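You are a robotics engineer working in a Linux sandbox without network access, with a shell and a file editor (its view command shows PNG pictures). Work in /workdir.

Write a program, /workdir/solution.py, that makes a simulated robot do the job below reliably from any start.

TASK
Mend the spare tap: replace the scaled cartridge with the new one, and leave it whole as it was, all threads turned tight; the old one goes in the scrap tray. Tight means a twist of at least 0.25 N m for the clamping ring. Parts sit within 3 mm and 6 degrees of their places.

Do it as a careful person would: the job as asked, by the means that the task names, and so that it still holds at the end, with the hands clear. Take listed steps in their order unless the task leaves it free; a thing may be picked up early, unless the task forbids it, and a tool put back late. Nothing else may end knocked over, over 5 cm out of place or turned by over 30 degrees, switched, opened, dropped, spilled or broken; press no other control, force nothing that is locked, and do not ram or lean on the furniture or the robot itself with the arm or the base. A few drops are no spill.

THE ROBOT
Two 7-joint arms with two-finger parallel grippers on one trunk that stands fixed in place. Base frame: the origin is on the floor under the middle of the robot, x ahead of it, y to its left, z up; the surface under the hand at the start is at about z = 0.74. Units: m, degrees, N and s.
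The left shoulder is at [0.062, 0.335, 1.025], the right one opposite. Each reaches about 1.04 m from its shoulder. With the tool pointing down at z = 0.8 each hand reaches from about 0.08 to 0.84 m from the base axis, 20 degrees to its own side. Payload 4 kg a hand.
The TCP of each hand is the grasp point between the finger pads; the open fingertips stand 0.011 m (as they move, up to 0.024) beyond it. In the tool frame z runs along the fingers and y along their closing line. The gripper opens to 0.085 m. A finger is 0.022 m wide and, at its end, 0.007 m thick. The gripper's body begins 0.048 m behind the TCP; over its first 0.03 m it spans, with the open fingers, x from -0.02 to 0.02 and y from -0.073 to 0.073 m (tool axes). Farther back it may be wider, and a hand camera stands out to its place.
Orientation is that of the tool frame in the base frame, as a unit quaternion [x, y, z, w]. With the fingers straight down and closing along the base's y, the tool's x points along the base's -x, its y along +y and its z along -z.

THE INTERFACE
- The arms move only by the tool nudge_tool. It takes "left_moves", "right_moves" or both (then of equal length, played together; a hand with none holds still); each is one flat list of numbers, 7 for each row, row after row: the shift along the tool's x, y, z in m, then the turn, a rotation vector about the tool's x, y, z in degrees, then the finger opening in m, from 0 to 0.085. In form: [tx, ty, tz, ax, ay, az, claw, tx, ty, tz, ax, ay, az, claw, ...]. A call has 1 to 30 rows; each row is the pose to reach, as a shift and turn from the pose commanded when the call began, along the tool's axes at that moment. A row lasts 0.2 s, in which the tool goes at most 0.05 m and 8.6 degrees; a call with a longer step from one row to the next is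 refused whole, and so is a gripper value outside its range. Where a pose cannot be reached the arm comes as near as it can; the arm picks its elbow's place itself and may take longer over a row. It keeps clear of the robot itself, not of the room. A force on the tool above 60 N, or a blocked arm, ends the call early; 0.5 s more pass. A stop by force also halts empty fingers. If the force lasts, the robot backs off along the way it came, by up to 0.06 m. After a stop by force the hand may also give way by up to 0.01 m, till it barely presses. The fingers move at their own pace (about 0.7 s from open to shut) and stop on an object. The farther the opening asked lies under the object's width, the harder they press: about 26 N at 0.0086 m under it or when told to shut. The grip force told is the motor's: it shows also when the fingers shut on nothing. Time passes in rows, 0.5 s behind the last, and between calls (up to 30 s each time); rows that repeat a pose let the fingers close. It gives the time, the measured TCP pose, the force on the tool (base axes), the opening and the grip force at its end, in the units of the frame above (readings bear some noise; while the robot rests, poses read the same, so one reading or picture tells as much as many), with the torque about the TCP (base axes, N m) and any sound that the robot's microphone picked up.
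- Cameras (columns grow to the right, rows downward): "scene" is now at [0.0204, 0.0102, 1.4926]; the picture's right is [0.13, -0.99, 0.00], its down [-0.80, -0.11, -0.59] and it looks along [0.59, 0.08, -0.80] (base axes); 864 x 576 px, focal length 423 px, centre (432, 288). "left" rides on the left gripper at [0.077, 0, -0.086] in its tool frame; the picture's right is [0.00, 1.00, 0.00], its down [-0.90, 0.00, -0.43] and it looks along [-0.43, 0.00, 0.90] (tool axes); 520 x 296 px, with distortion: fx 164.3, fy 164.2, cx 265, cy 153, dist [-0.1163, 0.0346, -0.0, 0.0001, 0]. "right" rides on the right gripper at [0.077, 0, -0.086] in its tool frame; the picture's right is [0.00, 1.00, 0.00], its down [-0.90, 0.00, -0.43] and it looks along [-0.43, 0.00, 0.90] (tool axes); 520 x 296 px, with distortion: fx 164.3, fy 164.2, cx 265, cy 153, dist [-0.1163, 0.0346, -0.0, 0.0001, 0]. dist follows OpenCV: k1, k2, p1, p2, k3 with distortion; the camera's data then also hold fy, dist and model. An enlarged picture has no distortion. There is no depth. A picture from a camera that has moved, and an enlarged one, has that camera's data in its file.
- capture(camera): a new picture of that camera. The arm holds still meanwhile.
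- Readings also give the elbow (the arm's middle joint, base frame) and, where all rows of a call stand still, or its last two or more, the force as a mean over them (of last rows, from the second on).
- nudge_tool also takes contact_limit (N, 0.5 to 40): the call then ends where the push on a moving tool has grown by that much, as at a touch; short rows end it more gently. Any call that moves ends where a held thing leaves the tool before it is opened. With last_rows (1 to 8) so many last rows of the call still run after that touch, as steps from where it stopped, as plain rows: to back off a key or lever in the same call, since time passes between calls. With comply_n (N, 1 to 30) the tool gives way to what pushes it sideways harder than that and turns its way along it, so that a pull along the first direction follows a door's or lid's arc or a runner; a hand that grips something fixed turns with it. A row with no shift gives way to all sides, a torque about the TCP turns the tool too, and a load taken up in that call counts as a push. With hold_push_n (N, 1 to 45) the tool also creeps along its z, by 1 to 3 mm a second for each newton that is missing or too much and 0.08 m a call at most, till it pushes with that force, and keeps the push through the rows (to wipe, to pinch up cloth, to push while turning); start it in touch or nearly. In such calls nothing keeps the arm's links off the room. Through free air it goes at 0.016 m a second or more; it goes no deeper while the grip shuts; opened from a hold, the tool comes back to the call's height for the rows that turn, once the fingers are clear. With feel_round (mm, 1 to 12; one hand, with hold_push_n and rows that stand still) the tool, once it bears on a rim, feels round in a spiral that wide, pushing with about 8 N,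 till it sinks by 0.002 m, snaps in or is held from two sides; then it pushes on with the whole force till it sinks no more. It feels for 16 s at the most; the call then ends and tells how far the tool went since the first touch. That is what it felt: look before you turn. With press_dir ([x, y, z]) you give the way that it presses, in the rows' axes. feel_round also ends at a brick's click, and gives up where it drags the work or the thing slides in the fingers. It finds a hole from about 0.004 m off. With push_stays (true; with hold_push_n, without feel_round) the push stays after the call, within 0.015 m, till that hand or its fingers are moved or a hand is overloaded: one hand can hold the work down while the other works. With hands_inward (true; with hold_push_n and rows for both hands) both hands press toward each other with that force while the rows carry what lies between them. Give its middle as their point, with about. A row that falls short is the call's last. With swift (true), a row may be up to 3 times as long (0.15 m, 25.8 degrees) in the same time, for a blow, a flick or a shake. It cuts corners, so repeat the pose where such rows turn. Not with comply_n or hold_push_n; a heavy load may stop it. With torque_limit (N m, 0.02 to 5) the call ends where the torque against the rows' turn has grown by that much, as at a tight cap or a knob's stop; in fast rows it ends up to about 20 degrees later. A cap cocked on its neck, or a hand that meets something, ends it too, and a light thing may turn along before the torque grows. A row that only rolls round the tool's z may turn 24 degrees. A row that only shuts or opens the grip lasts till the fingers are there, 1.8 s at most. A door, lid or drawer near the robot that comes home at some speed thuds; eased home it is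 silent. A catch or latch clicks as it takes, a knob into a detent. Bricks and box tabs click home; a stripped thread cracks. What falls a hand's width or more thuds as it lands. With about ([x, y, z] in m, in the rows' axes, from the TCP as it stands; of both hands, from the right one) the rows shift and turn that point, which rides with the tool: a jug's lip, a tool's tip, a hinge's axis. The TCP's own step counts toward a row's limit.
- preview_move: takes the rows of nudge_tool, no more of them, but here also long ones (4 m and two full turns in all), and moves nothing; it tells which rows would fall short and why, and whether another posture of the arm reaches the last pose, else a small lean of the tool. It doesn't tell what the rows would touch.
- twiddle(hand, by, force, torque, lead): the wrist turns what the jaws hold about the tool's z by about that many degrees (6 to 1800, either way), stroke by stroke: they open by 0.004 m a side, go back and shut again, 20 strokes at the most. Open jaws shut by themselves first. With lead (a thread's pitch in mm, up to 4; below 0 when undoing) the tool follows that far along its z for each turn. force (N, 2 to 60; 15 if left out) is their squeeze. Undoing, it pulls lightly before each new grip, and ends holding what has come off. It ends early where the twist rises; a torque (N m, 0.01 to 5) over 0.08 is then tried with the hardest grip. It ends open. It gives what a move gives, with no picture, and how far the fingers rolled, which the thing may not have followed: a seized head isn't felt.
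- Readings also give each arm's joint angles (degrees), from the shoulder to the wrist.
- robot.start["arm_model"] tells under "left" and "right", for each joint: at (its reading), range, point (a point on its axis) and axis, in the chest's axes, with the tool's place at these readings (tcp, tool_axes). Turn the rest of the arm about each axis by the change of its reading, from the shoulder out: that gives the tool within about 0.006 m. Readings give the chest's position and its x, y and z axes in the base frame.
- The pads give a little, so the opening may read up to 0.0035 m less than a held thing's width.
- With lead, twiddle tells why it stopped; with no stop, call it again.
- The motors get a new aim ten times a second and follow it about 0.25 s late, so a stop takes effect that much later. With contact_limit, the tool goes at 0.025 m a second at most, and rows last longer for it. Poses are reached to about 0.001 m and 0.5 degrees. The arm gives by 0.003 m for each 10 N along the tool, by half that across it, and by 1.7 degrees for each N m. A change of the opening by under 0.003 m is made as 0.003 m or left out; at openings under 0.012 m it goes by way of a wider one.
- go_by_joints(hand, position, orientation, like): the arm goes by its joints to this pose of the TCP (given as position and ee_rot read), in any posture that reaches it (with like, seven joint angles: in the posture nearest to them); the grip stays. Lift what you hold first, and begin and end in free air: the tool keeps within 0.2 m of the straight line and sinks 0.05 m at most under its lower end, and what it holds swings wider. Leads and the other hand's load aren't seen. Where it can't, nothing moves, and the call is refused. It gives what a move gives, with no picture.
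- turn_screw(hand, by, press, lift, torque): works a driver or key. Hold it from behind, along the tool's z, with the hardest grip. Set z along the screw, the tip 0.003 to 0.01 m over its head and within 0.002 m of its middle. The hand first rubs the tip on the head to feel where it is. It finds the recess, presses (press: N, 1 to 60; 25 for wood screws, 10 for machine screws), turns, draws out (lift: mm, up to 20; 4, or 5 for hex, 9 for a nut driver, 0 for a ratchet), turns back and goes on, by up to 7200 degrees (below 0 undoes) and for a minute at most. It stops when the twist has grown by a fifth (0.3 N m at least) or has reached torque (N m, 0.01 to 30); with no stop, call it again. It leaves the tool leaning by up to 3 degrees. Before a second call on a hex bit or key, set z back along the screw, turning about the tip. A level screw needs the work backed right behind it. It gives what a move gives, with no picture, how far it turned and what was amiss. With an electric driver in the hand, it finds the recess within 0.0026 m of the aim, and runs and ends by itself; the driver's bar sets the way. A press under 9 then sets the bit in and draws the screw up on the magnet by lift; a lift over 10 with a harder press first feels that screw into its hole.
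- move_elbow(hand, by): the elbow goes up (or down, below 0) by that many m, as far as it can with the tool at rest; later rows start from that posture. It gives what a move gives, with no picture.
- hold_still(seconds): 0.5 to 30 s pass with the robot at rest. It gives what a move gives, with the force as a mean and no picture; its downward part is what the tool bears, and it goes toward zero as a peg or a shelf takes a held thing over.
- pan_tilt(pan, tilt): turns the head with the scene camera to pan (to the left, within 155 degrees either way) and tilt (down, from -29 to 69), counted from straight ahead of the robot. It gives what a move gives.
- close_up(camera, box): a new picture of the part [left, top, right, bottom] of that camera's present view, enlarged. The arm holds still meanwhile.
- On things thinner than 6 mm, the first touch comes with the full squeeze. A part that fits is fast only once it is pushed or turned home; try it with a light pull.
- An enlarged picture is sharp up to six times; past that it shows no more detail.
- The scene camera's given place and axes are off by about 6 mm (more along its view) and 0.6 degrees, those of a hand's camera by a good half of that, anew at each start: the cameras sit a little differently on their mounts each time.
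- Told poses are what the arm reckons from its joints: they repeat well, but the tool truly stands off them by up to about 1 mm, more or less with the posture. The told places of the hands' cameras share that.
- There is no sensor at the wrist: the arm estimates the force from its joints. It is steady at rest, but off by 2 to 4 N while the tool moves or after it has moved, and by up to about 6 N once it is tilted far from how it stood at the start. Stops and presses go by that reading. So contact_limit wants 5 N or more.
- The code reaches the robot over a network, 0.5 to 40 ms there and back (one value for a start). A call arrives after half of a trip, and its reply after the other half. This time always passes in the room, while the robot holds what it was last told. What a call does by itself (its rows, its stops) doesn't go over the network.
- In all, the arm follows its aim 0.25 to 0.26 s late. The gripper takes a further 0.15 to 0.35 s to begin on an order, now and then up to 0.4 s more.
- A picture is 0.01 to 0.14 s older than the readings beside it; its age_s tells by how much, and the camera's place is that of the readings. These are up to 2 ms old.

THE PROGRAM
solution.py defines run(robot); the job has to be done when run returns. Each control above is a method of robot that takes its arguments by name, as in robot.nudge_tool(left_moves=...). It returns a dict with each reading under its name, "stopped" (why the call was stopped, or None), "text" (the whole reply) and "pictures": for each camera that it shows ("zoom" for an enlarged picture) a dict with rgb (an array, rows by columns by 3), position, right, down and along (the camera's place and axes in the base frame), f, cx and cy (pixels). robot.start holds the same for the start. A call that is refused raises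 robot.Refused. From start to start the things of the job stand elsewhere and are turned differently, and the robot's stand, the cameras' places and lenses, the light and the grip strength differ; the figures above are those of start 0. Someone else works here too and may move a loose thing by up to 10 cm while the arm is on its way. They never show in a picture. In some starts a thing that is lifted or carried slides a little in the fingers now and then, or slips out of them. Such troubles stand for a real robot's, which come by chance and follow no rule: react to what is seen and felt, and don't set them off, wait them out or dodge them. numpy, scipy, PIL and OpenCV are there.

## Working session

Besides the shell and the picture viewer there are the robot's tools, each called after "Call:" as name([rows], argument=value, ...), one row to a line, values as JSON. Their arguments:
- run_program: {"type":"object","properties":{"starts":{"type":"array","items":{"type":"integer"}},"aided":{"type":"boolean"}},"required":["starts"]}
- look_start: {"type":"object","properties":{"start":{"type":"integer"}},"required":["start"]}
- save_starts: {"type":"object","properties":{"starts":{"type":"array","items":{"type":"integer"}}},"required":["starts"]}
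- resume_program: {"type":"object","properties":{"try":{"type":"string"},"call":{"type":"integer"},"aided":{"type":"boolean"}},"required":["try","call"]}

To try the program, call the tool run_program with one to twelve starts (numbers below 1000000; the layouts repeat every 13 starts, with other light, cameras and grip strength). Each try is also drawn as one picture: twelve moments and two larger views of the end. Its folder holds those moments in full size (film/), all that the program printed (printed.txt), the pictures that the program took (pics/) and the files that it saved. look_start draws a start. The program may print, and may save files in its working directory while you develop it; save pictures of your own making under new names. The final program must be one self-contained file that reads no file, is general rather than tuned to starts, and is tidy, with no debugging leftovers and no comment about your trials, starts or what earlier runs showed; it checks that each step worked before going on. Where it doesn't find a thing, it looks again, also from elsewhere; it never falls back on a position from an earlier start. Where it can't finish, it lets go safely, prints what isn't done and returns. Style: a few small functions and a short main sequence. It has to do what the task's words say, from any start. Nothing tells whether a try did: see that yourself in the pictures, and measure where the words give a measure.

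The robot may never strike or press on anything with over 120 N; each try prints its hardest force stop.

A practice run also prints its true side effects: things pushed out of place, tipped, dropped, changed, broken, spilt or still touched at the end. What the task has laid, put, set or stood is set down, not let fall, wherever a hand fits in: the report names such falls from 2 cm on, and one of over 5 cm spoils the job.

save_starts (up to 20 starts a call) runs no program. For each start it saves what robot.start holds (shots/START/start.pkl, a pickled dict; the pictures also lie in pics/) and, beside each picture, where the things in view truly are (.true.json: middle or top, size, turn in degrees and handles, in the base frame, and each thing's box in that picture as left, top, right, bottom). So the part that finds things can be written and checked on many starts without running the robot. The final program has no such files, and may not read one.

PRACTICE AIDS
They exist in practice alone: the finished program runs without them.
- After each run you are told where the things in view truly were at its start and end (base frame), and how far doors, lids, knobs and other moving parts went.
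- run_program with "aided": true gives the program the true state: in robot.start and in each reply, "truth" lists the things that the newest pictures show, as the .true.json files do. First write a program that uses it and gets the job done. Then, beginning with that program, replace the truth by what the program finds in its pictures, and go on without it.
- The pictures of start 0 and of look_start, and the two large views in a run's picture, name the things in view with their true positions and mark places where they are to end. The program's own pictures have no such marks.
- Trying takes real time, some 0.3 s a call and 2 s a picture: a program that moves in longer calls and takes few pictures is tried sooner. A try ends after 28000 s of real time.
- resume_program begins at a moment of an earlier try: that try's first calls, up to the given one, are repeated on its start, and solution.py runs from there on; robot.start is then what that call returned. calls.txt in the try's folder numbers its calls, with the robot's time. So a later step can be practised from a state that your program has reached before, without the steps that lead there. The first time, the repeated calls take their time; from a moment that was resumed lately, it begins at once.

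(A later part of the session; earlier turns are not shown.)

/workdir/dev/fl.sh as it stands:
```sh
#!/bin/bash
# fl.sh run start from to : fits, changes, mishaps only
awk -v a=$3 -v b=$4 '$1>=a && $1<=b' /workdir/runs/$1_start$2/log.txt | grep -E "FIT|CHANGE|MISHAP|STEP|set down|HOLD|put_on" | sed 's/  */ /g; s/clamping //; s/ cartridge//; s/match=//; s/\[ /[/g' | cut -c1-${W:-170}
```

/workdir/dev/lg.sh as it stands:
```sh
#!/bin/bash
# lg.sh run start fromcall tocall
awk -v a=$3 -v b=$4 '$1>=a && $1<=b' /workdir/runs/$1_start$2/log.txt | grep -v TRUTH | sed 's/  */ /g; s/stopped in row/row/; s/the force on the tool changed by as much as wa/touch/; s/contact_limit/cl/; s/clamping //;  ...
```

Call:
run_program(starts=[17,20,33,35,14,39,41,44], aided=true)

```text
start 17: the program ran to its end; ended at 644 s after 369 calls; force stops 0; side effects: tap old was dropped, not set down; picture: runs/022_start17/film.png
truly, at the start (base frame, m): new cartridge middle [0.402, -0.011, 0.759], turned 101.0 degrees; domed shroud middle [0.593, 0.06, 0.878], turned 0.0 degrees; mixer lever middle [0.593, 0.027, 0.905], turned 0.0 degrees; tap scrap top [0.558, 0.23, 0.752], turned -90.0 degrees; spare tap middle [0.593, 0.026, 0.812], turned 0.0 degrees; scrap tray middle [0.558, 0.23, 0.76], turned -90.0 degrees; red work board middle [0.613, 0.035, 0.744], turned -90.0 degrees
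truly, at the end (base frame, m): new cartridge middle [0.395, 0.008, 0.775], turned 29.0 degrees; clamping ring middle [0.412, -0.083, 0.747], turned -69.0 degrees; domed shroud middle [0.448, 0.004, 0.753], turned -164.0 degrees; mixer lever middle [0.41, 0.124, 0.753], turned 0.0 degrees; scaled cartridge middle [0.595, 0.169, 0.78], turned 2.0 degrees; tap scrap top [0.558, 0.231, 0.752], turned -89.0 degrees; scrap tray middle [0.558, 0.231, 0.76], turned -89.0 degrees
Trying again: INJECTED drop of the new cartridge.
  32   57.6 MISHAP INJECTED drop of the new cartridge
Trying again: INJECTED drop of the shroud.
  82  153.6 MISHAP INJECTED drop of the shroud
Trying again: INJECTED drop of the scaled cartridge.
 142  267.7 MISHAP INJECTED drop of the scaled cartridge
Trying again: the fingers missed the scaled cartridge.
 212  402.9 MISHAP the fingers missed the scaled cartridge
Trying again: the fingers missed the scaled cartridge.
 250  459.7 MISHAP the fingers missed the scaled cartridge
Trying again: the fingers missed the scaled cartridge.
 287  515.4 MISHAP the fingers missed the scaled cartridge
Trying again: the fingers missed the scaled cartridge.
 330  582.4 MISHAP the fingers missed the scaled cartridge
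Trying again: the fingers missed the scaled cartridge.
 367  639.3 MISHAP the fingers missed the scaled cartridge
Stopped: it went wrong too often. Not done: put the scaled cartridge in the tray; put in the new cartridge; screw the ring tight; press on the shroud; press on the lever; check the tap.
 369  644.2 END real 648

start 20: the program ran to its end; ended at 758 s after 368 calls; force stops 0; side effects: tap old was dropped, not set down; picture: runs/022_start20/film.png
truly, at the start (base frame, m): new cartridge middle [0.543, -0.159, 0.783], turned 144.0 degrees; domed shroud middle [0.643, 0.01, 0.878], turned 0.0 degrees; mixer lever middle [0.643, -0.023, 0.905], turned 0.0 degrees; tap scrap top [0.608, 0.18, 0.752], turned -90.0 degrees
truly, at the end (base frame, m): new cartridge middle [0.543, -0.159, 0.783], turned 144.0 degrees; clamping ring middle [0.504, -0.071, 0.747], turned 68.0 degrees; domed shroud middle [0.46, 0.131, 0.753], turned 1.0 degrees; mixer lever middle [0.409, -0.097, 0.753], turned -5.0 degrees; scaled cartridge middle [0.6, 0.118, 0.779], turned -45.0 degrees; tap scrap top [0.608, 0.183, 0.752], turned -89.0 degrees; scrap tray middle [0.608, 0.183, 0.76], turned -89.0 degrees
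Trying again: INJECTED drop of the shroud.
  43   78.8 MISHAP INJECTED drop of the shroud
Trying again: INJECTED drop of the clamping ring.
 105  200.4 MISHAP INJECTED drop of the clamping ring
Trying again: INJECTED drop of the scaled cartridge.
 121  230.1 MISHAP INJECTED drop of the scaled cartridge
Trying again: the scaled cartridge is not where it was.
 165  333.5 MISHAP the scaled cartridge is not where it was
Trying again: the arm did not get there.
 244  552.7 MISHAP the arm did not get there
Trying again: the fingers missed the scaled cartridge.
 290  630.3 MISHAP the fingers missed the scaled cartridge
Trying again: the fingers missed the scaled cartridge.
 327  692.4 MISHAP the fingers missed the scaled cartridge
Trying again: the fingers missed the scaled cartridge.
 367  753.0 MISHAP the fingers missed the scaled cartridge
Stopped: it went wrong too often. Not done: put the scaled cartridge in the tray; put in the new cartridge; screw the ring tight; press on the shroud; press on the lever; check the tap.
 368  758.1 END real 780

start 33: the program ran to its end; ended at 480 s after 268 calls; force stops 0; side effects: none; picture: runs/022_start33/film.png
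truly, at the start (base frame, m): new cartridge middle [0.543, -0.159, 0.783], turned 144.0 degrees; domed shroud middle [0.643, 0.01, 0.878], turned 0.0 degrees; mixer lever middle [0.643, -0.023, 0.905], turned 0.0 degrees; tap scrap top [0.608, 0.18, 0.752], turned -90.0 degrees; spare tap middle [0.643, -0.024, 0.812], turned 0.0 degrees; red work board middle [0.663, -0.015, 0.744], turned -90.0 degrees; scrap tray middle [0.608, 0.18, 0.76], turned -90.0 degrees
truly, at the end (base frame, m): new cartridge middle [0.642, 0.009, 0.875], turned -2.0 degrees; domed shroud middle [0.643, 0.01, 0.878], turned 1.0 degrees; mixer lever middle [0.643, -0.023, 0.905], turned 0.0 degrees; scaled cartridge middle [0.608, 0.18, 0.787], turned 0.0 degrees; tap scrap top [0.608, 0.18, 0.752], turned -90.0 degrees; scrap tray middle [0.608, 0.18, 0.76], turned -90.0 degrees
Trying again: INJECTED drop of the shroud.
  43   80.2 MISHAP INJECTED drop of the shroud
Trying again: INJECTED drop of the clamping ring.
 103  200.2 MISHAP INJECTED drop of the clamping ring
Trying again: INJECTED drop of the lever.
 232  416.6 MISHAP INJECTED drop of the lever
The tap is mended.
 268  479.6 END real 533

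start 35: the program ran to its end; ended at 932 s after 426 calls; force stops 0; side effects: tap handle on the floor; tap old was dropped, not set down; picture: runs/022_start35/film.png
truly, at the start (base frame, m): new cartridge middle [0.541, -0.154, 0.783], turned -12.0 degrees; domed shroud middle [0.643, 0.06, 0.878], turned 0.0 degrees; mixer lever middle [0.643, 0.027, 0.905], turned 0.0 degrees; tap scrap top [0.608, 0.23, 0.752], turned -90.0 degrees; scrap tray middle [0.608, 0.23, 0.76], turned -90.0 degrees
truly, at the end (base frame, m): new cartridge middle [0.643, 0.058, 0.875], turned 0.0 degrees; domed shroud middle [0.643, 0.06, 0.878], turned -92.0 degrees; mixer lever middle [-0.017, -0.844, 0.017], turned 105.0 degrees; scaled cartridge middle [0.57, 0.24, 0.769], turned -7.0 degrees; tap scrap top [0.608, 0.232, 0.752], turned -90.0 degrees; scrap tray middle [0.608, 0.232, 0.76], turned -90.0 degrees
Trying again: INJECTED drop of the lever.
  32   59.9 MISHAP INJECTED drop of the lever
Trying again: INJECTED drop of the shroud.
  58  154.8 MISHAP INJECTED drop of the shroud
Trying again: INJECTED drop of the scaled cartridge.
 117  266.9 MISHAP INJECTED drop of the scaled cartridge
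Trying again: INJECTED drop of the new cartridge.
 133  295.5 MISHAP INJECTED drop of the new cartridge
Trying again: the lever is not where it was.
 278  518.7 MISHAP the lever is not where it was
Trying again: the lever is not where it was.
 307  604.9 MISHAP the lever is not where it was
Trying again: the lever is not where it was.
 336  687.0 MISHAP the lever is not where it was
Trying again: the lever is not where it was.
 372  801.1 MISHAP the lever is not where it was
Trying again: the lever is not where it was.
 399  865.6 MISHAP the lever is not where it was
Trying again: the lever is not where it was.
 425  926.5 MISHAP the lever is not where it was
Stopped: it went wrong too often. Not done: press on the lever; check the tap.
 426  931.8 END real 1019

start 14: the program ran to its end; ended at 523 s after 327 calls; force stops 0; side effects: tap old was dropped, not set down; picture: runs/022_start14/film.png
truly, at the start (base frame, m): new cartridge middle [0.416, 0.019, 0.756], turned -92.0 degrees; domed shroud middle [0.593, 0.06, 0.878], turned 0.0 degrees; mixer lever middle [0.593, 0.027, 0.905], turned 0.0 degrees; tap scrap top [0.558, 0.23, 0.752], turned -90.0 degrees; scrap tray middle [0.558, 0.23, 0.76], turned -90.0 degrees
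truly, at the end (base frame, m): new cartridge middle [0.411, 0.159, 0.775], turned 171.0 degrees; clamping ring middle [0.409, -0.233, 0.747], turned -68.0 degrees; domed shroud middle [0.411, -0.112, 0.753], turned -30.0 degrees; mixer lever middle [0.411, 0.034, 0.753], turned 0.0 degrees; scaled cartridge middle [0.592, 0.153, 0.776], turned -9.0 degrees; tap scrap top [0.558, 0.233, 0.752], turned -89.0 degrees; scrap tray middle [0.558, 0.233, 0.76], turned -89.0 degrees
Trying again: INJECTED drop of the scaled cartridge.
 127  241.6 MISHAP INJECTED drop of the scaled cartridge
Trying again: the fingers missed the scaled cartridge.
 167  298.0 MISHAP the fingers missed the scaled cartridge
Trying again: the fingers missed the scaled cartridge.
 208  353.8 MISHAP the fingers missed the scaled cartridge
Trying again: the fingers missed the scaled cartridge.
 248  409.2 MISHAP the fingers missed the scaled cartridge
Trying again: the fingers missed the scaled cartridge.
 286  462.6 MISHAP the fingers missed the scaled cartridge
Trying again: the fingers missed the scaled cartridge.
 326  518.4 MISHAP the fingers missed the scaled cartridge
Stopped: it went wrong too often. Not done: put the scaled cartridge in the tray; put in the new cartridge; screw the ring tight; press on the shroud; press on the lever; check the tap.
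 327  523.0 END real 526

start 39: the program ran to its end; ended at 613 s after 351 calls; force stops 0; side effects: none; picture: runs/022_start39/film.png
truly, at the start (base frame, m): new cartridge middle [0.471, -0.117, 0.757], turned 95.0 degrees; domed shroud middle [0.643, 0.06, 0.878], turned 0.0 degrees; mixer lever middle [0.643, 0.027, 0.905], turned 0.0 degrees; tap scrap top [0.608, 0.23, 0.752], turned -90.0 degrees; spare tap middle [0.643, 0.027, 0.812], turned 0.0 degrees
truly, at the end (base frame, m): new cartridge middle [0.643, 0.059, 0.875], turned 0.0 degrees; domed shroud middle [0.642, 0.06, 0.878], turned 1.0 degrees; mixer lever middle [0.642, 0.027, 0.905], turned 0.0 degrees; scaled cartridge middle [0.607, 0.227, 0.787], turned 0.0 degrees; tap scrap top [0.608, 0.23, 0.752], turned -90.0 degrees; scrap tray middle [0.608, 0.23, 0.76], turned -90.0 degrees
Trying again: the new cartridge is not where it was.
  26   49.7 MISHAP the new cartridge is not where it was
Trying again: INJECTED drop of the shroud.
  75  145.8 MISHAP INJECTED drop of the shroud
Trying again: INJECTED drop of the clamping ring.
 142  274.2 MISHAP INJECTED drop of the clamping ring
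Trying again: INJECTED drop of the lever.
 319  561.2 MISHAP INJECTED drop of the lever
The tap is mended.
 351  613.5 END real 671

start 41: the program ran to its end; ended at 480 s after 285 calls; force stops 0; side effects: none; picture: runs/022_start41/film.png
truly, at the start (base frame, m): new cartridge middle [0.562, -0.29, 0.783], turned 83.0 degrees; domed shroud middle [0.643, -0.04, 0.878], turned 0.0 degrees; mixer lever middle [0.643, -0.073, 0.905], turned 0.0 degrees; tap scrap top [0.608, 0.13, 0.752], turned -90.0 degrees
truly, at the end (base frame, m): new cartridge middle [0.644, -0.041, 0.875], turned 1.0 degrees; domed shroud middle [0.643, -0.04, 0.878], turned -88.0 degrees; mixer lever middle [0.643, -0.073, 0.905], turned -1.0 degrees; scaled cartridge middle [0.603, 0.128, 0.787], turned 0.0 degrees; tap scrap top [0.608, 0.13, 0.752], turned -90.0 degrees
Trying again: INJECTED drop of the lever.
  32   58.5 MISHAP INJECTED drop of the lever
Trying again: INJECTED drop of the new cartridge.
 125  220.8 MISHAP INJECTED drop of the new cartridge
Trying again: INJECTED drop of the clamping ring.
 156  269.3 MISHAP INJECTED drop of the clamping ring
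Trying again: INJECTED drop of the shroud.
 233  395.1 MISHAP INJECTED drop of the shroud
The tap is mended.
 285  480.2 END real 534

start 44: the program ran to its end; ended at 549 s after 324 calls; force stops 0; side effects: none; picture: runs/022_start44/film.png
truly, at the start (base frame, m): new cartridge middle [0.556, -0.203, 0.783], turned -40.0 degrees; domed shroud middle [0.643, 0.06, 0.878], turned 0.0 degrees; mixer lever middle [0.643, 0.027, 0.905], turned 0.0 degrees; tap scrap top [0.608, 0.23, 0.752], turned -90.0 degrees; spare tap middle [0.643, 0.026, 0.812], turned 0.0 degrees
truly, at the end (base frame, m): new cartridge middle [0.643, 0.059, 0.875], turned 0.0 degrees; domed shroud middle [0.643, 0.06, 0.878], turned 1.0 degrees; mixer lever middle [0.643, 0.027, 0.905], turned 0.0 degrees; scaled cartridge middle [0.607, 0.232, 0.787], turned 6.0 degrees; tap scrap top [0.608, 0.23, 0.752], turned -90.0 degrees; scrap tray middle [0.608, 0.23, 0.76], turned -90.0 degrees
Trying again: INJECTED drop of the new cartridge.
  33   63.5 MISHAP INJECTED drop of the new cartridge
Trying again: the scaled cartridge slipped out of the hand.
 142  270.3 MISHAP the scaled cartridge slipped out of the hand
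Trying again: INJECTED drop of the clamping ring.
 190  341.6 MISHAP INJECTED drop of the clamping ring
Trying again: INJECTED drop of the lever.
 292  497.8 MISHAP INJECTED drop of the lever
The tap is mended.
 324  548.7 END real 596
```

```bash
cd /workdir/dev; sed -i 's/FIT|CHANGE/FIT|IDENT|CHANGE/' fl.sh; W=200 ./lg.sh 022 14 127 170 | cut -c1-190
```

```text
 127 241.6 l p=[0.5756 0.1443 0.9634] h=-90.2 tilt=0.4 err= F=[0.7, -0.3, -1.0] Tz=0.03 w=0.0291 wr=59 q56=16,74 
 127 241.6 MISHAP INJECTED drop of the scaled
 128 245.4 l p=[0.3604 0.3303 1.0861] h=-59.7 tilt=0.3 err=[0.4 0.3 1.1] F=[0.2, -1.1, -1.4] Tz=0.04 w=0.0291 wr=61 q56=-0,81 
 129 245.4 CHANGE [0.5898 0.1635 0.7626] 0.62
 129 245.4 CHANGE [0.5734 0.1236 0.7896] 0.56
 129 245.4 CHANGE [0.6094 0.1273 0.7626] 0.51
 129 245.4 CHANGE [0.554 0.1838 0.7626] 0.39
 129 245.4 CHANGE [0.622 0.1872 0.7626] 0.34
 130 249.0 l p=[0.573 0.2366 0.9681] h=-77.7 tilt=0.2 err=[-0.2 -1.2 -1.5] F=[0.3, -0.1, -0.7] Tz=0.04 w=0.0291 wr=58 q56=13,72 
 132 250.1 FIT 37 scaled match=0.18 col=1.00 p=[0.5897 0.1423 0.7516] h=59.4 tilt=0.0 TRUE [0.592, 0.153, 0.776] yaw -9.0 tilt 133 err=[ -2.3 -10.1 11.1]
 132 250.1 FIT 38 scaled match=0.28 col=1.00 p=[0.5901 0.1501 0.7554] h=58.4 tilt=12.0 TRUE [0.592, 0.153, 0.776] yaw -9.0 tilt 133 err=[-2.1 -6.7 12.9]
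 132 250.1 FIT 39 scaled match=0.12 col=0.83 p=[0.5798 0.2224 0.769 ] h=110.5 tilt=90.0 TRUE [0.592, 0.153, 0.776] yaw -9.0 tilt 133 err=[-5.7 38.4 -5.5]
 132 250.1 FIT 40 scaled match=0.18 col=0.85 p=[0.5794 0.222 0.7702] h=-135.3 tilt=94.5 TRUE [0.592, 0.153, 0.776] yaw -9.0 tilt 133 err=[-6.7 37.6 -6.8]
 133 252.9 l p=[0.5627 0.1987 0.9702] h=-82.0 tilt=0.1 err=[ 0. -0.3 0.6] F=[0.0, 0.9, -1.0] Tz=-0.04 w=0.0291 wr=57 q56=13,72 
 135 253.9 FIT 41 scaled match=0.19 col=0.97 p=[0.5899 0.145 0.7746] h=-5.6 tilt=0.0 TRUE [0.592, 0.153, 0.776] yaw -9.0 tilt 133 err=[-0.7 -8. 34.1]
 135 253.9 FIT 42 scaled match=0.26 col=0.94 p=[0.5917 0.1533 0.7773] h=-5.3 tilt=9.5 TRUE [0.592, 0.153, 0.776] yaw -9.0 tilt 133 err=[ 0.1 -2.6 35.3]
 135 253.9 FIT 43 scaled match=0.20 col=1.00 p=[0.5938 0.1638 0.765 ] h=78.9 tilt=90.0 TRUE [0.592, 0.153, 0.776] yaw -9.0 tilt 133 err=[ -1.7 -22.7 -9.5]
 135 253.9 FIT 44 scaled match=0.25 col=1.00 p=[0.5925 0.1619 0.7664] h=153.7 tilt=86.6 TRUE [0.592, 0.153, 0.776] yaw -9.0 tilt 133 err=[ -2.2 -25.2 -7.1]
 136 256.6 l p=[0.5961 0.2021 0.9692] h=-80.0 tilt=0.2 err=[-0.4 -0.3 -0.4] F=[-0.4, 0.4, -2.0] Tz=0.02 w=0.0291 wr=57 q56=14,75 
 138 257.7 FIT 45 scaled match=0.19 col=1.00 p=[0.5905 0.1415 0.7746] h=58.2 tilt=0.0 TRUE [0.592, 0.153, 0.776] yaw -9.0 tilt 133 err=[ -1.5 -11. 34.1]
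 138 257.7 FIT 46 scaled match=0.29 col=1.00 p=[0.5892 0.1479 0.7771] h=58.3 tilt=10.7 TRUE [0.592, 0.153, 0.776] yaw -9.0 tilt 133 err=[-0.4 -7.4 34.8]
 138 257.7 FIT 47 scaled match=0.30 col=0.68 p=[0.6245 0.1613 0.765 ] h=89.4 tilt=90.0 TRUE [0.592, 0.153, 0.776] yaw -9.0 tilt 133 err=[ 32.3 -27.1 -9.5]
 138 257.7 FIT 48 scaled match=0.40 col=0.68 p=[0.6242 0.1612 0.7651] h=88.7 tilt=89.2 TRUE [0.592, 0.153, 0.776] yaw -9.0 tilt 133 err=[ 32.1 -27.2 -9.2]
 139 260.7 l p=[0.5361 0.2586 0.9698] h=-76.8 tilt=0.3 err=[-0.1 0.7 0.2] F=[0.3, -0.9, -1.7] Tz=0.02 w=0.0291 wr=59 q56=11,69 
 141 261.7 FIT 49 scaled match=0.16 col=0.06 p=[0.5598 0.1681 0.7516] h=25.4 tilt=0.0 TRUE [0.592, 0.153, 0.776] yaw -9.0 tilt 133 err=[-31.3 15.1 11.1]
 141 261.7 FIT 50 scaled match=0.17 col=0.12 p=[0.5646 0.1732 0.7546] h=25.6 tilt=10.0 TRUE [0.592, 0.153, 0.776] yaw -9.0 tilt 133 err=[-29.8 18.2 12.5]
 141 261.7 FIT 51 scaled match=0.26 col=0.70 p=[0.5613 0.1494 0.765 ] h=-87.9 tilt=90.0 TRUE [0.592, 0.153, 0.776] yaw -9.0 tilt 133 err=[-31.3 31.6 -9.5]
 141 261.7 FIT 52 scaled match=0.21 col=0.73 p=[0.5626 0.1476 0.7655] h=-97.2 tilt=87.0 TRUE [0.592, 0.153, 0.776] yaw -9.0 tilt 133 err=[-30.5 29.6 -8.2]
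 142 264.6 l p=[0.6013 0.2601 0.9692] h=-74.2 tilt=0.2 err=[-0. -0.4 -0.4] F=[-0.5, 0.8, -0.4] Tz=-0.1 w=0.0291 wr=58 q56=12,75 
 144 265.6 FIT 53 scaled match=0.19 col=0.96 p=[0.5919 0.1547 0.7476] h=61.4 tilt=0.0 TRUE [0.592, 0.153, 0.776] yaw -9.0 tilt 133 err=[-0.1 2.5 7.1]
 144 265.6 FIT 54 scaled match=0.24 col=0.99 p=[0.5916 0.155 0.7502] h=64.7 tilt=9.0 TRUE [0.592, 0.153, 0.776] yaw -9.0 tilt 133 err=[-0.5 -0.8 8.4]
 144 265.6 FIT 55 scaled match=0.17 col=0.98 p=[0.5843 0.2337 0.769 ] h=100.5 tilt=90.0 TRUE [0.592, 0.153, 0.776] yaw -9.0 tilt 133 err=[-4.4 47. -5.5]
 144 265.6 FIT 56 scaled match=0.16 col=0.99 p=[0.5841 0.2342 0.7686] h=-52.7 tilt=92.8 TRUE [0.592, 0.153, 0.776] yaw -9.0 tilt 133 err=[-4.9 47.3 -7.5]
 145 270.9 l p=[0.6253 0.1269 0.8219] h=-79.7 tilt=0.1 err=[ 1.4 -0.1 0.4] F=[0.1, 1.1, 0.4] Tz=0.01 w=0.0851 wr=49 q56=17,61 
 147 271.9 FIT 57 scaled match=0.09 col=0.53 p=[0.6153 0.1412 0.7746] h=-0.2 tilt=0.0 TRUE [0.592, 0.153, 0.776] yaw -9.0 tilt 133 err=[ 24.8 -11.8 34.1]
 147 271.9 FIT 58 scaled match=0.11 col=0.41 p=[0.6251 0.1397 0.7774] h=-0.2 tilt=9.3 TRUE [0.592, 0.153, 0.776] yaw -9.0 tilt 133 err=[ 30.6 -11.8 35.5]
 147 271.9 FIT 59 scaled match=0.19 col=1.00 p=[0.6537 0.1102 0.765 ] h=0.5 tilt=90.0 TRUE [0.592, 0.153, 0.776] yaw -9.0 tilt 133 err=[ 26.2 -43. -9.5]
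 147 271.9 FIT 60 scaled match=0.33 col=1.00 p=[0.6545 0.1081 0.7704] h=142.4 tilt=95.1 TRUE [0.592, 0.153, 0.776] yaw -9.0 tilt 133 err=[ 27.8 -44.9 -7. ]
 147 271.9 IDENT scaled 0.29 tilt 95
 148 276.1 l p=[0.5617 0.2195 0.9697] h=-80.0 tilt=0.4 err=[-0.5 0.6 0.1] F=[0.8, 0.3, -0.4] Tz=-0.1 w=0.0851 wr=57 q56=13,71 
 150 277.1 FIT 61 scaled match=0.22 col=1.00 p=[0.5893 0.1396 0.7476] h=26.9 tilt=0.0 TRUE [0.592, 0.153, 0.776] yaw -9.0 tilt 133 err=[ -1.9 -13.4 7.1]
 150 277.1 FIT 62 scaled match=0.24 col=1.00 p=[0.5903 0.1511 0.7507] h=24.0 tilt=11.7 TRUE [0.592, 0.153, 0.776] yaw -9.0 tilt 133 err=[-1.2 -5.5 8.3]
 150 277.1 FIT 63 scaled match=0.16 col=0.65 p=[0.5865 0.1285 0.792 ] h=-110.3 tilt=90.0 TRUE [0.592, 0.153, 0.776] yaw -9.0 tilt 133 err=[ 0.8 6.6 17.5]
 150 277.1 FIT 64 scaled match=0.18 col=0.71 p=[0.5862 0.1316 0.7929] h=-153.7 tilt=84.0 TRUE [0.592, 0.153, 0.776] yaw -9.0 tilt 133 err=[ 1.3 9.2 20.2]
 151 280.4 l p=[0.5881 0.136 0.9692] h=-86.9 tilt=0.3 err=[ 0.1 -0.3 -0.4] F=[0.9, 0.2, -0.6] Tz=0.05 w=0.0851 wr=56 q56=16,77 
 153 281.5 FIT 65 scaled match=0.01 col=0.91 p=[0.5597 0.0416 0.7746] h=0.2 tilt=0.0 TRUE [0.592, 0.153, 0.776] yaw -9.0 tilt 133 err=[ -30.9 -111.4 34.1]
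 153 281.5 FIT 66 scaled match=0.14 col=0.87 p=[0.5567 0.0432 0.7746] h=2.8 tilt=2.6 TRUE [0.592, 0.153, 0.776] yaw -9.0 tilt 133 err=[ -34.8 -110.4 33.9]
 153 281.5 FIT 67 scaled match=0.06 col=0.83 p=[0.5969 0.0378 0.792 ] h=12.2 tilt=90.0 TRUE [0.592, 0.153, 0.776] yaw -9.0 tilt 133 err=[ -28.4 -119. 17.5]
 153 281.5 FIT 68 scaled match=0.06 col=0.85 p=[0.5918 0.0364 0.7934] h=-96.6 tilt=93.5 TRUE [0.592, 0.153, 0.776] yaw -9.0 tilt 133 err=[ -33.3 -120.5 17. ]
 153 281.5 FIT 69 scaled match=0.49 col=0.83 p=[0.5938 0.0591 0.8688] h=-87.8 tilt=3.5 TRUE [0.592, 0.153, 0.776] yaw -9.0 tilt 133 err=[ 1.4 -93.6 127.8]
 154 284.5 l p=[0.5934 0.0603 0.9587] h=-86.9 tilt=0.1 err=[ 0.5 -0.5 -0.6] F=[0.5, 0.5, 0.1] Tz=-0.01 w=0.0851 wr=51 q56=16,80 
 156 285.5 FIT 70 scaled match=0.08 col=0.84 p=[0.5764 0.0434 0.7746] h=28.0 tilt=0.0 TRUE [0.592, 0.153, 0.776] yaw -9.0 tilt 133 err=[ -14.8 -109.6 34.1]
 156 285.5 FIT 71 scaled match=0.22 col=0.76 p=[0.5795 0.0384 0.7746] h=30.4 tilt=1.1 TRUE [0.592, 0.153, 0.776] yaw -9.0 tilt 133 err=[ -12.5 -114.5 34. ]
 156 285.5 FIT 72 scaled match=0.10 col=0.61 p=[0.6143 0.0428 0.792 ] h=-29.2 tilt=90.0 TRUE [0.592, 0.153, 0.776] yaw -9.0 tilt 133 err=[ -5.5 -98.6 17.5]
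 156 285.5 FIT 73 scaled match=0.19 col=0.63 p=[0.6138 0.0429 0.7918] h=-30.5 tilt=87.3 TRUE [0.592, 0.153, 0.776] yaw -9.0 tilt 133 err=[ -5.9 -98.3 18.1]
 156 285.5 FIT 74 scaled match=0.30 col=0.71 p=[0.5937 0.0616 0.856 ] h=-88.1 tilt=13.7 TRUE [0.592, 0.153, 0.776] yaw -9.0 tilt 133 err=[ 2.1 -97.1 113. ]
 156 285.5 IDENT scaled 0.34 tilt 14
 157 288.4 l p=[0.5952 0.0442 0.9701] h=-87.8 tilt=13.5 err=[-0.4 0.6 -0. ] F=[-0.2, 0.2, -0.6] Tz=-0.07 w=0.0294 wr=50 q56=23,99 
 159 289.4 FIT 75 scaled match=0.37 col=0.58 p=[0.5929 0.0542 0.856 ] h=-85.1 tilt=13.7 TRUE [0.592, 0.153, 0.776] yaw -9.0 tilt 133 err=[ 1.6 -104.4 113. ]
 159 289.4 FIT 76 scaled match=0.47 col=0.60 p=[0.5865 0.055 0.8583] h=-88.0 tilt=20.4 TRUE [0.592, 0.153, 0.776] yaw -9.0 tilt 133 err=[ -2.1 -104.7 113.6]
 160 291.3 l p=[0.5989 0.0366 0.9697] h=-88.0 tilt=17.4 err=[-2. 4.1 -0.1] F=[0.2, 0.0, 0.4] Tz=-0.07 w=0.0294 wr=56 q56=24,118 ['left hand out of reach, approached as far as the arm can: ro
 162 292.4 FIT 77 scaled match=0.32 col=0.54 p=[0.5889 0.0528 0.8583] h=-89.8 tilt=20.4 TRUE [0.592, 0.153, 0.776] yaw -9.0 tilt 133 err=[ 0.1 -107. 113.6]
 162 292.4 FIT 78 scaled match=0.49 col=0.54 p=[0.5907 0.0574 0.8623] h=-91.1 tilt=30.2 TRUE [0.592, 0.153, 0.776] yaw -9.0 tilt 133 err=[ 1.7 -106.8 114. ]
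 163 293.6 l p=[0.5986 0.0367 0.9702] h=-88.0 tilt=17.8 err=[-4.8 15.5 17. ] F=[0.3, 0.2, 0.1] Tz=-0.04 w=0.0294 wr=57 q56=18,118 ['left hand out of reach, approached as far as the arm can: 
 164 294.7 l p=[0.5978 0.0356 0.9652] h=-88.1 tilt=18.7 err=[-5.6 14.4 37. ] F=[-0.4, 0.0, -0.9] Tz=-0.14 w=0.0294 wr=59 q56=0,118 {'cl': 8} ['left hand out of reach, approached as far as th
 165 296.0 l p=[0.5979 0.036 0.9654] h=-88.1 tilt=18.7 err= F=[-0.8, -0.1, -0.5] Tz=-0.16 w=0.0 wr=59 q56=0,118 
 166 297.1 l p=[0.5979 0.036 0.9654] h=-88.1 tilt=18.7 err= F=[-0.7, 0.0, -0.5] Tz=-0.16 w=0.0198 wr=59 q56=0,118 
 167 298.0 l p=[0.5964 0.0373 0.9765] h=-87.9 tilt=18.0 err=[ -1.5 1.3 -33.9] F=[-1.2, 0.4, -0.1] Tz=-0.11 w=0.0198 wr=59 q56=1,117 ['left hand out of reach, approached as far as the arm can
 167 298.0 MISHAP the fingers missed the scaled
 168 298.9 l p=[0.5951 0.0386 0.9823] h=-88.4 tilt=18.1 err=[ 235.1 -291.4 -102.7] F=[-0.5, 0.0, -1.0] Tz=-0.09 w=0.0198 wr=60 q56=1,118 ['left hand out of reach, approached as far as the ar
 169 302.8 l p=[0.3584 0.3283 1.0847] h=-59.7 tilt=0.3 err=[-1.6 -1.7 -0.3] F=[2.1, -0.3, -1.4] Tz=-0.04 w=0.0198 wr=59 q56=1,80 
 170 302.8 CHANGE [0.5898 0.1635 0.7626] 0.62
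 170 302.8 CHANGE [0.5734 0.1236 0.7896] 0.55
 170 302.8 CHANGE [0.6094 0.1273 0.7626] 0.50
 170 302.8 CHANGE [0.554 0.1838 0.7626] 0.40
 170 302.8 CHANGE [0.622 0.1872 0.7626] 0.34
```

```bash
cd /workdir/dev; for s in 17 20; do ./fl.sh 022 $s 115 165 | grep -E "FIT.*scaled" | head -1; done; ./fl.sh 022 17 142 160 | grep -E "FIT.*scaled" | head -1;  ./fl.sh 022 35 32 58;  ./fl.sh 022 35 117 130 | head; ./fl.sh 022 35 268 300 | cut -c1-90 | head -30
```

```text
 147 276.1 FIT 54 scaled 0.19 col=1.00 p=[0.5946 0.1474 0.7488] h=32.8 tilt=0.0 TRUE [0.595, 0.169, 0.78] yaw 2.0 tilt 61 err=[0. -21.6 4.3]
 126 240.4 FIT 50 scaled 0.22 col=1.00 p=[0.4165 -0.0684 0.7398] h=29.2 tilt=0.0 
 147 276.1 FIT 54 scaled 0.19 col=1.00 p=[0.5946 0.1474 0.7488] h=32.8 tilt=0.0 TRUE [0.595, 0.169, 0.78] yaw 2.0 tilt 61 err=[0. -21.6 4.3]
 32 59.9 MISHAP INJECTED drop of the lever
 37 69.0 FIT 15 lever 0.13 col=0.76 p=[0.5938 -0.0082 0.7483] h=110.5 tilt=0.0 TRUE [-0.017, -0.844, 0.017] yaw 105.0 tilt 90 err=[603.5 866. 744.2]
 37 69.0 FIT 16 lever 0.18 col=0.83 p=[0.5992 -0.0033 0.7518] h=111.1 tilt=10.3 TRUE [-0.017, -0.844, 0.017] yaw 105.0 tilt 90 err=[606.6 869. 747. ]
 37 69.0 FIT 17 lever 0.12 col=0.74 p=[0.593 -0.0072 0.7741] h=109.5 tilt=180.0 TRUE [-0.017, -0.844, 0.017] yaw 105.0 tilt 90 err=[603.4 867.2 744.2]
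 37 69.0 FIT 18 lever 0.15 col=0.84 p=[0.5973 -0.0085 0.774 ] h=109.7 tilt=177.2 TRUE [-0.017, -0.844, 0.017] yaw 105.0 tilt 90 err=[608.5 865.8 744.5]
 37 69.0 FIT 19 lever 0.21 col=0.03 p=[0.5554 -0.0155 0.77 ] h=88.9 tilt=90.3 TRUE [-0.017, -0.844, 0.017] yaw 105.0 tilt 90 err=[585.2 859.7 753. ]
 37 69.0 FIT 20 lever 0.34 col=0.12 p=[0.5566 -0.0098 0.7698] h=88.9 tilt=83.5 TRUE [-0.017, -0.844, 0.017] yaw 105.0 tilt 90 err=[585.9 865.8 754. ]
 37 69.0 FIT 21 lever 0.28 col=0.50 p=[0.5461 0.0246 0.762 ] h=87.5 tilt=90.3 TRUE [-0.017, -0.844, 0.017] yaw 105.0 tilt 90 err=[550.4 900.7 745. ]
 37 69.0 FIT 22 lever 0.41 col=0.26 p=[0.5498 0.0172 0.7616] h=86.6 tilt=85.3 TRUE [-0.017, -0.844, 0.017] yaw 105.0 tilt 90 err=[554.4 893.4 745.4]
 40 75.2 FIT 23 lever 0.09 col=1.00 p=[0.6455 0.0606 0.7753] h=-62.4 tilt=0.0 TRUE [-0.017, -0.844, 0.017] yaw 105.0 tilt 90 err=[674.4 876.2 771.2]
 40 75.2 FIT 24 lever 0.09 col=1.00 p=[0.6396 0.0564 0.7789] h=-62.2 tilt=10.3 TRUE [-0.017, -0.844, 0.017] yaw 105.0 tilt 90 err=[670.3 871.4 774.1]
 40 75.2 FIT 25 lever 0.16 col=1.00 p=[0.6256 0.0634 0.8011] h=-29.9 tilt=180.0 TRUE [-0.017, -0.844, 0.017] yaw 105.0 tilt 90 err=[670.3 894. 771.2]
 40 75.2 FIT 26 lever 0.17 col=1.00 p=[0.6277 0.0629 0.8139] h=-30.5 tilt=170.5 TRUE [-0.017, -0.844, 0.017] yaw 105.0 tilt 90 err=[668.9 895. 779.6]
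 40 75.2 FIT 27 lever 0.11 col=1.00 p=[0.654 0.0642 0.797 ] h=-60.1 tilt=90.3 TRUE [-0.017, -0.844, 0.017] yaw 105.0 tilt 90 err=[668. 874.8 780. ]
 40 75.2 FIT 28 lever 0.13 col=1.00 p=[0.6552 0.0619 0.797 ] h=-60.3 tilt=89.8 TRUE [-0.017, -0.844, 0.017] yaw 105.0 tilt 90 err=[669. 872.5 780. ]
 40 75.2 FIT 29 lever 0.08 col=1.00 p=[0.6286 0.0549 0.797 ] h=-69.1 tilt=90.3 TRUE [-0.017, -0.844, 0.017] yaw 105.0 tilt 90 err=[668.2 876.5 780. ]
 40 75.2 FIT 30 lever 0.12 col=1.00 p=[0.6224 0.0523 0.797 ] h=-67.5 tilt=90.5 TRUE [-0.017, -0.844, 0.017] yaw 105.0 tilt 90 err=[662.7 874.7 780. ]
 40 75.2 FIT 31 lever 0.25 col=0.91 p=[0.6431 0.0568 0.8975] h=-88.9 tilt=16.7 TRUE [-0.017, -0.844, 0.017] yaw 105.0 tilt 90 err=[660.1 876.3 901.3]
 43 80.3 FIT 32 lever 0.40 col=0.79 p=[0.5884 0.093 0.7483] h=-89.9 tilt=0.0 TRUE [-0.017, -0.844, 0.017] yaw 105.0 tilt 90 err=[605.4 905.4 744.2]
 43 80.3 FIT 33 lever 0.43 col=0.81 p=[0.5898 0.0984 0.7482] h=-89.9 tilt=3.6 TRUE [-0.017, -0.844, 0.017] yaw 105.0 tilt 90 err=[606.2 910.7 743.7]
 43 80.3 FIT 34 lever 0.24 col=1.00 p=[0.6345 0.0573 0.8011] h=-58.1 tilt=180.0 TRUE [-0.017, -0.844, 0.017] yaw 105.0 tilt 90 err=[666.1 874.3 771.2]
 43 80.3 FIT 35 lever 0.32 col=1.00 p=[0.6312 0.0587 0.8041] h=-59.5 tilt=166.4 TRUE [-0.017, -0.844, 0.017] yaw 105.0 tilt 90 err=[664.8 876.7 775.2]
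 43 80.3 FIT 36 lever 0.38 col=0.56 p=[0.51 -0.0737 0.77 ] h=92.8 tilt=90.3 TRUE [-0.017, -0.844, 0.017] yaw 105.0 tilt 90 err=[539.6 802.4 753. ]
 43 80.3 FIT 37 lever 0.42 col=0.53 p=[0.5101 -0.0755 0.7703] h=92.8 tilt=93.3 TRUE [-0.017, -0.844, 0.017] yaw 105.0 tilt 90 err=[539.6 800.7 752.8]
 43 80.3 FIT 38 lever 0.38 col=0.99 p=[0.5054 0.1394 0.77 ] h=-88.7 tilt=90.3 TRUE [-0.017, -0.844, 0.017] yaw 105.0 tilt 90 err=[535.3 952.3 753. ]
 43 80.3 FIT 39 lever 0.42 col=1.00 p=[0.5052 0.152 0.7699] h=-89.6 tilt=93.6 TRUE [-0.017, -0.844, 0.017] yaw 105.0 tilt 90 err=[534.7 964.7 752.2]
 43 80.3 FIT 40 lever 0.22 col=0.60 p=[0.6405 0.0561 0.8982] h=-88.0 tilt=17.4 TRUE [-0.017, -0.844, 0.017] yaw 105.0 tilt 90 err=[654.8 867.2 892.7]
 46 107.7 FIT 41 lever 0.33 col=0.84 p=[0.5834 0.0987 0.7753] h=-90.5 tilt=0.0 TRUE [-0.017, -0.844, 0.017] yaw 105.0 tilt 90 err=[600.4 911. 771.2]
 46 107.7 FIT 42 lever 0.37 col=0.87 p=[0.5877 0.0987 0.7766] h=-90.1 tilt=11.7 TRUE [-0.017, -0.844, 0.017] yaw 105.0 tilt 90 err=[602.6 910.8 771.7]
 46 107.7 FIT 43 lever 0.36 col=0.11 p=[0.5349 -0.0848 0.7661] h=89.6 tilt=180.0 TRUE [-0.017, -0.844, 0.017] yaw 105.0 tilt 90 err=[551.9 790.9 736.2]
 46 107.7 FIT 44 lever 0.40 col=0.06 p=[0.5333 -0.0843 0.779 ] h=89.1 tilt=169.8 TRUE [-0.017, -0.844, 0.017] yaw 105.0 tilt 90 err=[550.8 787.4 744.6]
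 46 107.7 FIT 45 lever 0.41 col=0.28 p=[0.5465 0.0969 0.77 ] h=-86.9 tilt=90.3 TRUE [-0.017, -0.844, 0.017] yaw 105.0 tilt 90 err=[551. 908.7 753. ]
 46 107.7 FIT 46 lever 0.44 col=0.26 p=[0.5466 0.0983 0.77 ] h=-86.8 tilt=93.6 TRUE [-0.017, -0.844, 0.017] yaw 105.0 tilt 90 err=[551.2 910.1 752.4]
 46 107.7 FIT 47 lever 0.40 col=0.27 p=[0.5469 0.0893 0.77 ] h=87.2 tilt=90.3 TRUE [-0.017, -0.844, 0.017] yaw 105.0 tilt 90 err=[551.4 965.4 753. ]
 46 107.7 FIT 48 lever 0.42 col=0.25 p=[0.5471 0.089 0.77 ] h=87.2 tilt=93.5 TRUE [-0.017, -0.844, 0.017] yaw 105.0 tilt 90 err=[551.7 965.1 752.4]
 46 107.7 FIT 49 lever 0.24 col=0.73 p=[0.6404 0.0643 0.8979] h=-93.8 tilt=15.4 TRUE [-0.017, -0.844, 0.017] yaw 105.0 tilt 90 err=[659.9 879. 896.1]
 49 137.2 FIT 50 lever 0.28 col=0.79 p=[0.5219 0.0178 0.7403] h=89.9 tilt=0.0 TRUE [-0.017, -0.844, 0.017] yaw 105.0 tilt 90 err=[538.9 893.4 736.2]
 49 137.2 FIT 51 lever 0.30 col=0.76 p=[0.5218 0.0169 0.744 ] h=89.7 tilt=10.0 TRUE [-0.017, -0.844, 0.017] yaw 105.0 tilt 90 err=[538.9 888.6 744.6]
 49 137.2 FIT 52 lever 0.29 col=0.20 p=[0.536 0.018 0.7741] h=90.2 tilt=180.0 TRUE [-0.017, -0.844, 0.017] yaw 105.0 tilt 90 err=[553. 893.7 744.2]
 49 137.2 FIT 53 lever 0.30 col=0.20 p=[0.5364 0.0173 0.7763] h=89.8 tilt=169.9 TRUE [-0.017, -0.844, 0.017] yaw 105.0 tilt 90 err=[553.2 894.5 747.2]
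 49 137.2 FIT 54 lever 0.35 col=0.53 p=[0.5447 0.094 0.77 ] h=-87.1 tilt=90.3 TRUE [-0.017, -0.844, 0.017] yaw 105.0 tilt 90 err=[549.1 905.9 753. ]
 49 137.2 FIT 55 lever 0.38 col=0.52 p=[0.5447 0.0968 0.7703] h=-87.3 tilt=89.3 TRUE [-0.017, -0.844, 0.017] yaw 105.0 tilt 90 err=[549.1 908.8 753.4]
 49 137.2 FIT 56 lever 0.43 col=0.50 p=[0.5445 0.0212 0.762 ] h=87.0 tilt=90.3 TRUE [-0.017, -0.844, 0.017] yaw 105.0 tilt 90 err=[549. 897.3 745. ]
 49 137.2 FIT 57 lever 0.48 col=0.50 p=[0.5444 0.0197 0.762 ] h=87.0 tilt=88.7 TRUE [-0.017, -0.844, 0.017] yaw 105.0 tilt 90 err=[548.9 895.8 745.2]
 49 137.2 IDENT lever 0.43 tilt 90
 49 137.2 STEP take_off shroud real 176
 52 145.0 FIT 58 tap 0.54 col=0.67 p=[0.6431 0.0598 0.7483] h=-90.1 tilt=0.0 TRUE [0.643, 0.027, 0.812] yaw 0.0 tilt 0 err=[0. -0.2 0.3]
 58 154.8 MISHAP INJECTED drop of the shroud
 117 266.9 MISHAP INJECTED drop of the scaled
 119 270.8 CHANGE [0.5748 0.2298 0.7673] 0.64
 119 270.8 CHANGE [0.5748 0.2698 0.7673] 0.52
 119 270.8 CHANGE [0.5748 0.1898 0.7673] 0.40
 119 270.8 CHANGE [0.6148 0.1818 0.7633] 0.31
 119 270.8 CHANGE [0.6148 0.2778 0.7633] 0.31
 122 275.3 FIT 77 scaled 0.19 col=1.00 p=[0.5768 0.2579 0.7523] h=27.9 tilt=0.0 TRUE [0.57, 0.24, 0.769] yaw -7.0 tilt 90 err=[7.6 17.9 18.8]
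 122 275.3 FIT 78 scaled 0.27 col=1.00 p=[0.5736 0.267 0.7555] h=31.6 tilt=9.7 TRUE [0.57, 0.24, 0.769] yaw -7.0 tilt 90 err=[4.9 24.1 20.4]
 122 275.3 FIT 79 scaled 0.51 col=1.00 p=[0.5762 0.2748 0.7657] h=82.2 tilt=90.0 TRUE [0.57, 0.24, 0.769] yaw -7.0 tilt 90 err=[3.8 0.5 -1.8]
 122 275.3 FIT 80 scaled 0.52 col=1.00 p=[0.5762 0.2752 0.7717] h=-106.7 tilt=94.5 TRUE [0.57, 0.24, 0.769] yaw -7.0 tilt 90 err=[3.8 1.1 1.6]
 274 507.4 STEP press_on lever real 601
 278 518.7 FIT 115 lever 0.15 col=0.18 p=[0.5353 0.0105 0.762 ] h=87.1 tilt=90.3 TRUE [-0.
 278 518.7 FIT 116 lever 0.17 col=0.25 p=[0.5324 0.0067 0.7644] h=87.4 tilt=100.8 TRUE [-0
 278 518.7 MISHAP the lever is not where it was
 280 524.4 CHANGE [0.5988 0.1818 0.7633] 0.31
 280 524.4 CHANGE [0.6388 0.1818 0.7633] 0.28
 283 529.0 FIT 117 lever 0.28 col=0.99 p=[0.5685 0.1999 0.7483] h=-9.9 tilt=0.0 TRUE [-0.0
 283 529.0 FIT 118 lever 0.31 col=1.00 p=[0.5679 0.2009 0.7479] h=-8.7 tilt=2.2 TRUE [-0.0
 283 529.0 FIT 119 lever 0.33 col=0.78 p=[0.5562 0.1916 0.7741] h=0.1 tilt=180.0 TRUE [-0.
 283 529.0 FIT 120 lever 0.33 col=0.78 p=[0.5563 0.1915 0.774 ] h=0.1 tilt=177.8 TRUE [-0.
 283 529.0 FIT 121 lever 0.47 col=1.00 p=[0.5732 0.2073 0.77 ] h=-1.1 tilt=90.3 TRUE [-0.0
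 283 529.0 FIT 122 lever 0.46 col=1.00 p=[0.5732 0.2074 0.7692] h=-1.6 tilt=90.8 TRUE [-0.
 283 529.0 FIT 123 lever 0.48 col=1.00 p=[0.6426 0.2072 0.77 ] h=-179.1 tilt=90.3 TRUE [-0
 283 529.0 FIT 124 lever 0.48 col=1.00 p=[0.6427 0.2072 0.7697] h=-178.9 tilt=90.4 TRUE [-
 286 534.2 FIT 125 lever 0.30 col=0.87 p=[0.6474 0.1915 0.7483] h=179.8 tilt=0.0 TRUE [-0.
 286 534.2 FIT 126 lever 0.31 col=0.87 p=[0.6472 0.1916 0.7476] h=179.8 tilt=1.7 TRUE [-0.
 286 534.2 FIT 127 lever 0.33 col=0.82 p=[0.6556 0.1919 0.7781] h=-179.9 tilt=180.0 TRUE [
 286 534.2 FIT 128 lever 0.34 col=0.82 p=[0.6559 0.1922 0.7775] h=179.9 tilt=177.0 TRUE [-
 286 534.2 FIT 129 lever 0.49 col=1.00 p=[0.5749 0.2072 0.774 ] h=-0.5 tilt=90.3 TRUE [-0.
 286 534.2 FIT 130 lever 0.47 col=1.00 p=[0.5748 0.2073 0.7739] h=-0.8 tilt=90.8 TRUE [-0.
 286 534.2 FIT 131 lever 0.50 col=1.00 p=[0.6429 0.2072 0.77 ] h=-179.1 tilt=90.3 TRUE [-0
 286 534.2 FIT 132 lever 0.50 col=1.00 p=[0.6429 0.2073 0.7697] h=-178.8 tilt=90.9 TRUE [-
 289 541.6 FIT 133 lever 0.18 col=1.00 p=[0.6455 0.203 0.7523] h=-160.3 tilt=0.0 TRUE [-0.
 289 541.6 FIT 134 lever 0.27 col=1.00 p=[0.6428 0.1988 0.7569] h=-159.7 tilt=10.6 TRUE [-
 289 541.6 FIT 135 lever 0.19 col=0.99 p=[0.644 0.1993 0.7781] h=-180.0 tilt=180.0 TRUE [-
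 289 541.6 FIT 136 lever 0.19 col=0.98 p=[0.6428 0.1937 0.7807] h=-179.6 tilt=168.6 TRUE [
 289 541.6 FIT 137 lever 0.24 col=0.95 p=[0.5732 0.2021 0.77 ] h=-0.1 tilt=90.3 TRUE [-0.0
 289 541.6 FIT 138 lever 0.27 col=1.00 p=[0.5759 0.2054 0.7719] h=0.4 tilt=98.2 TRUE [-0.0
 289 541.6 FIT 139 lever 0.22 col=1.00 p=[0.6428 0.2057 0.77 ] h=-179.3 tilt=90.3 TRUE [-0
 289 541.6 FIT 140 lever 0.28 col=1.00 p=[0.6422 0.2041 0.7731] h=-179.8 tilt=101.4 TRUE [
```

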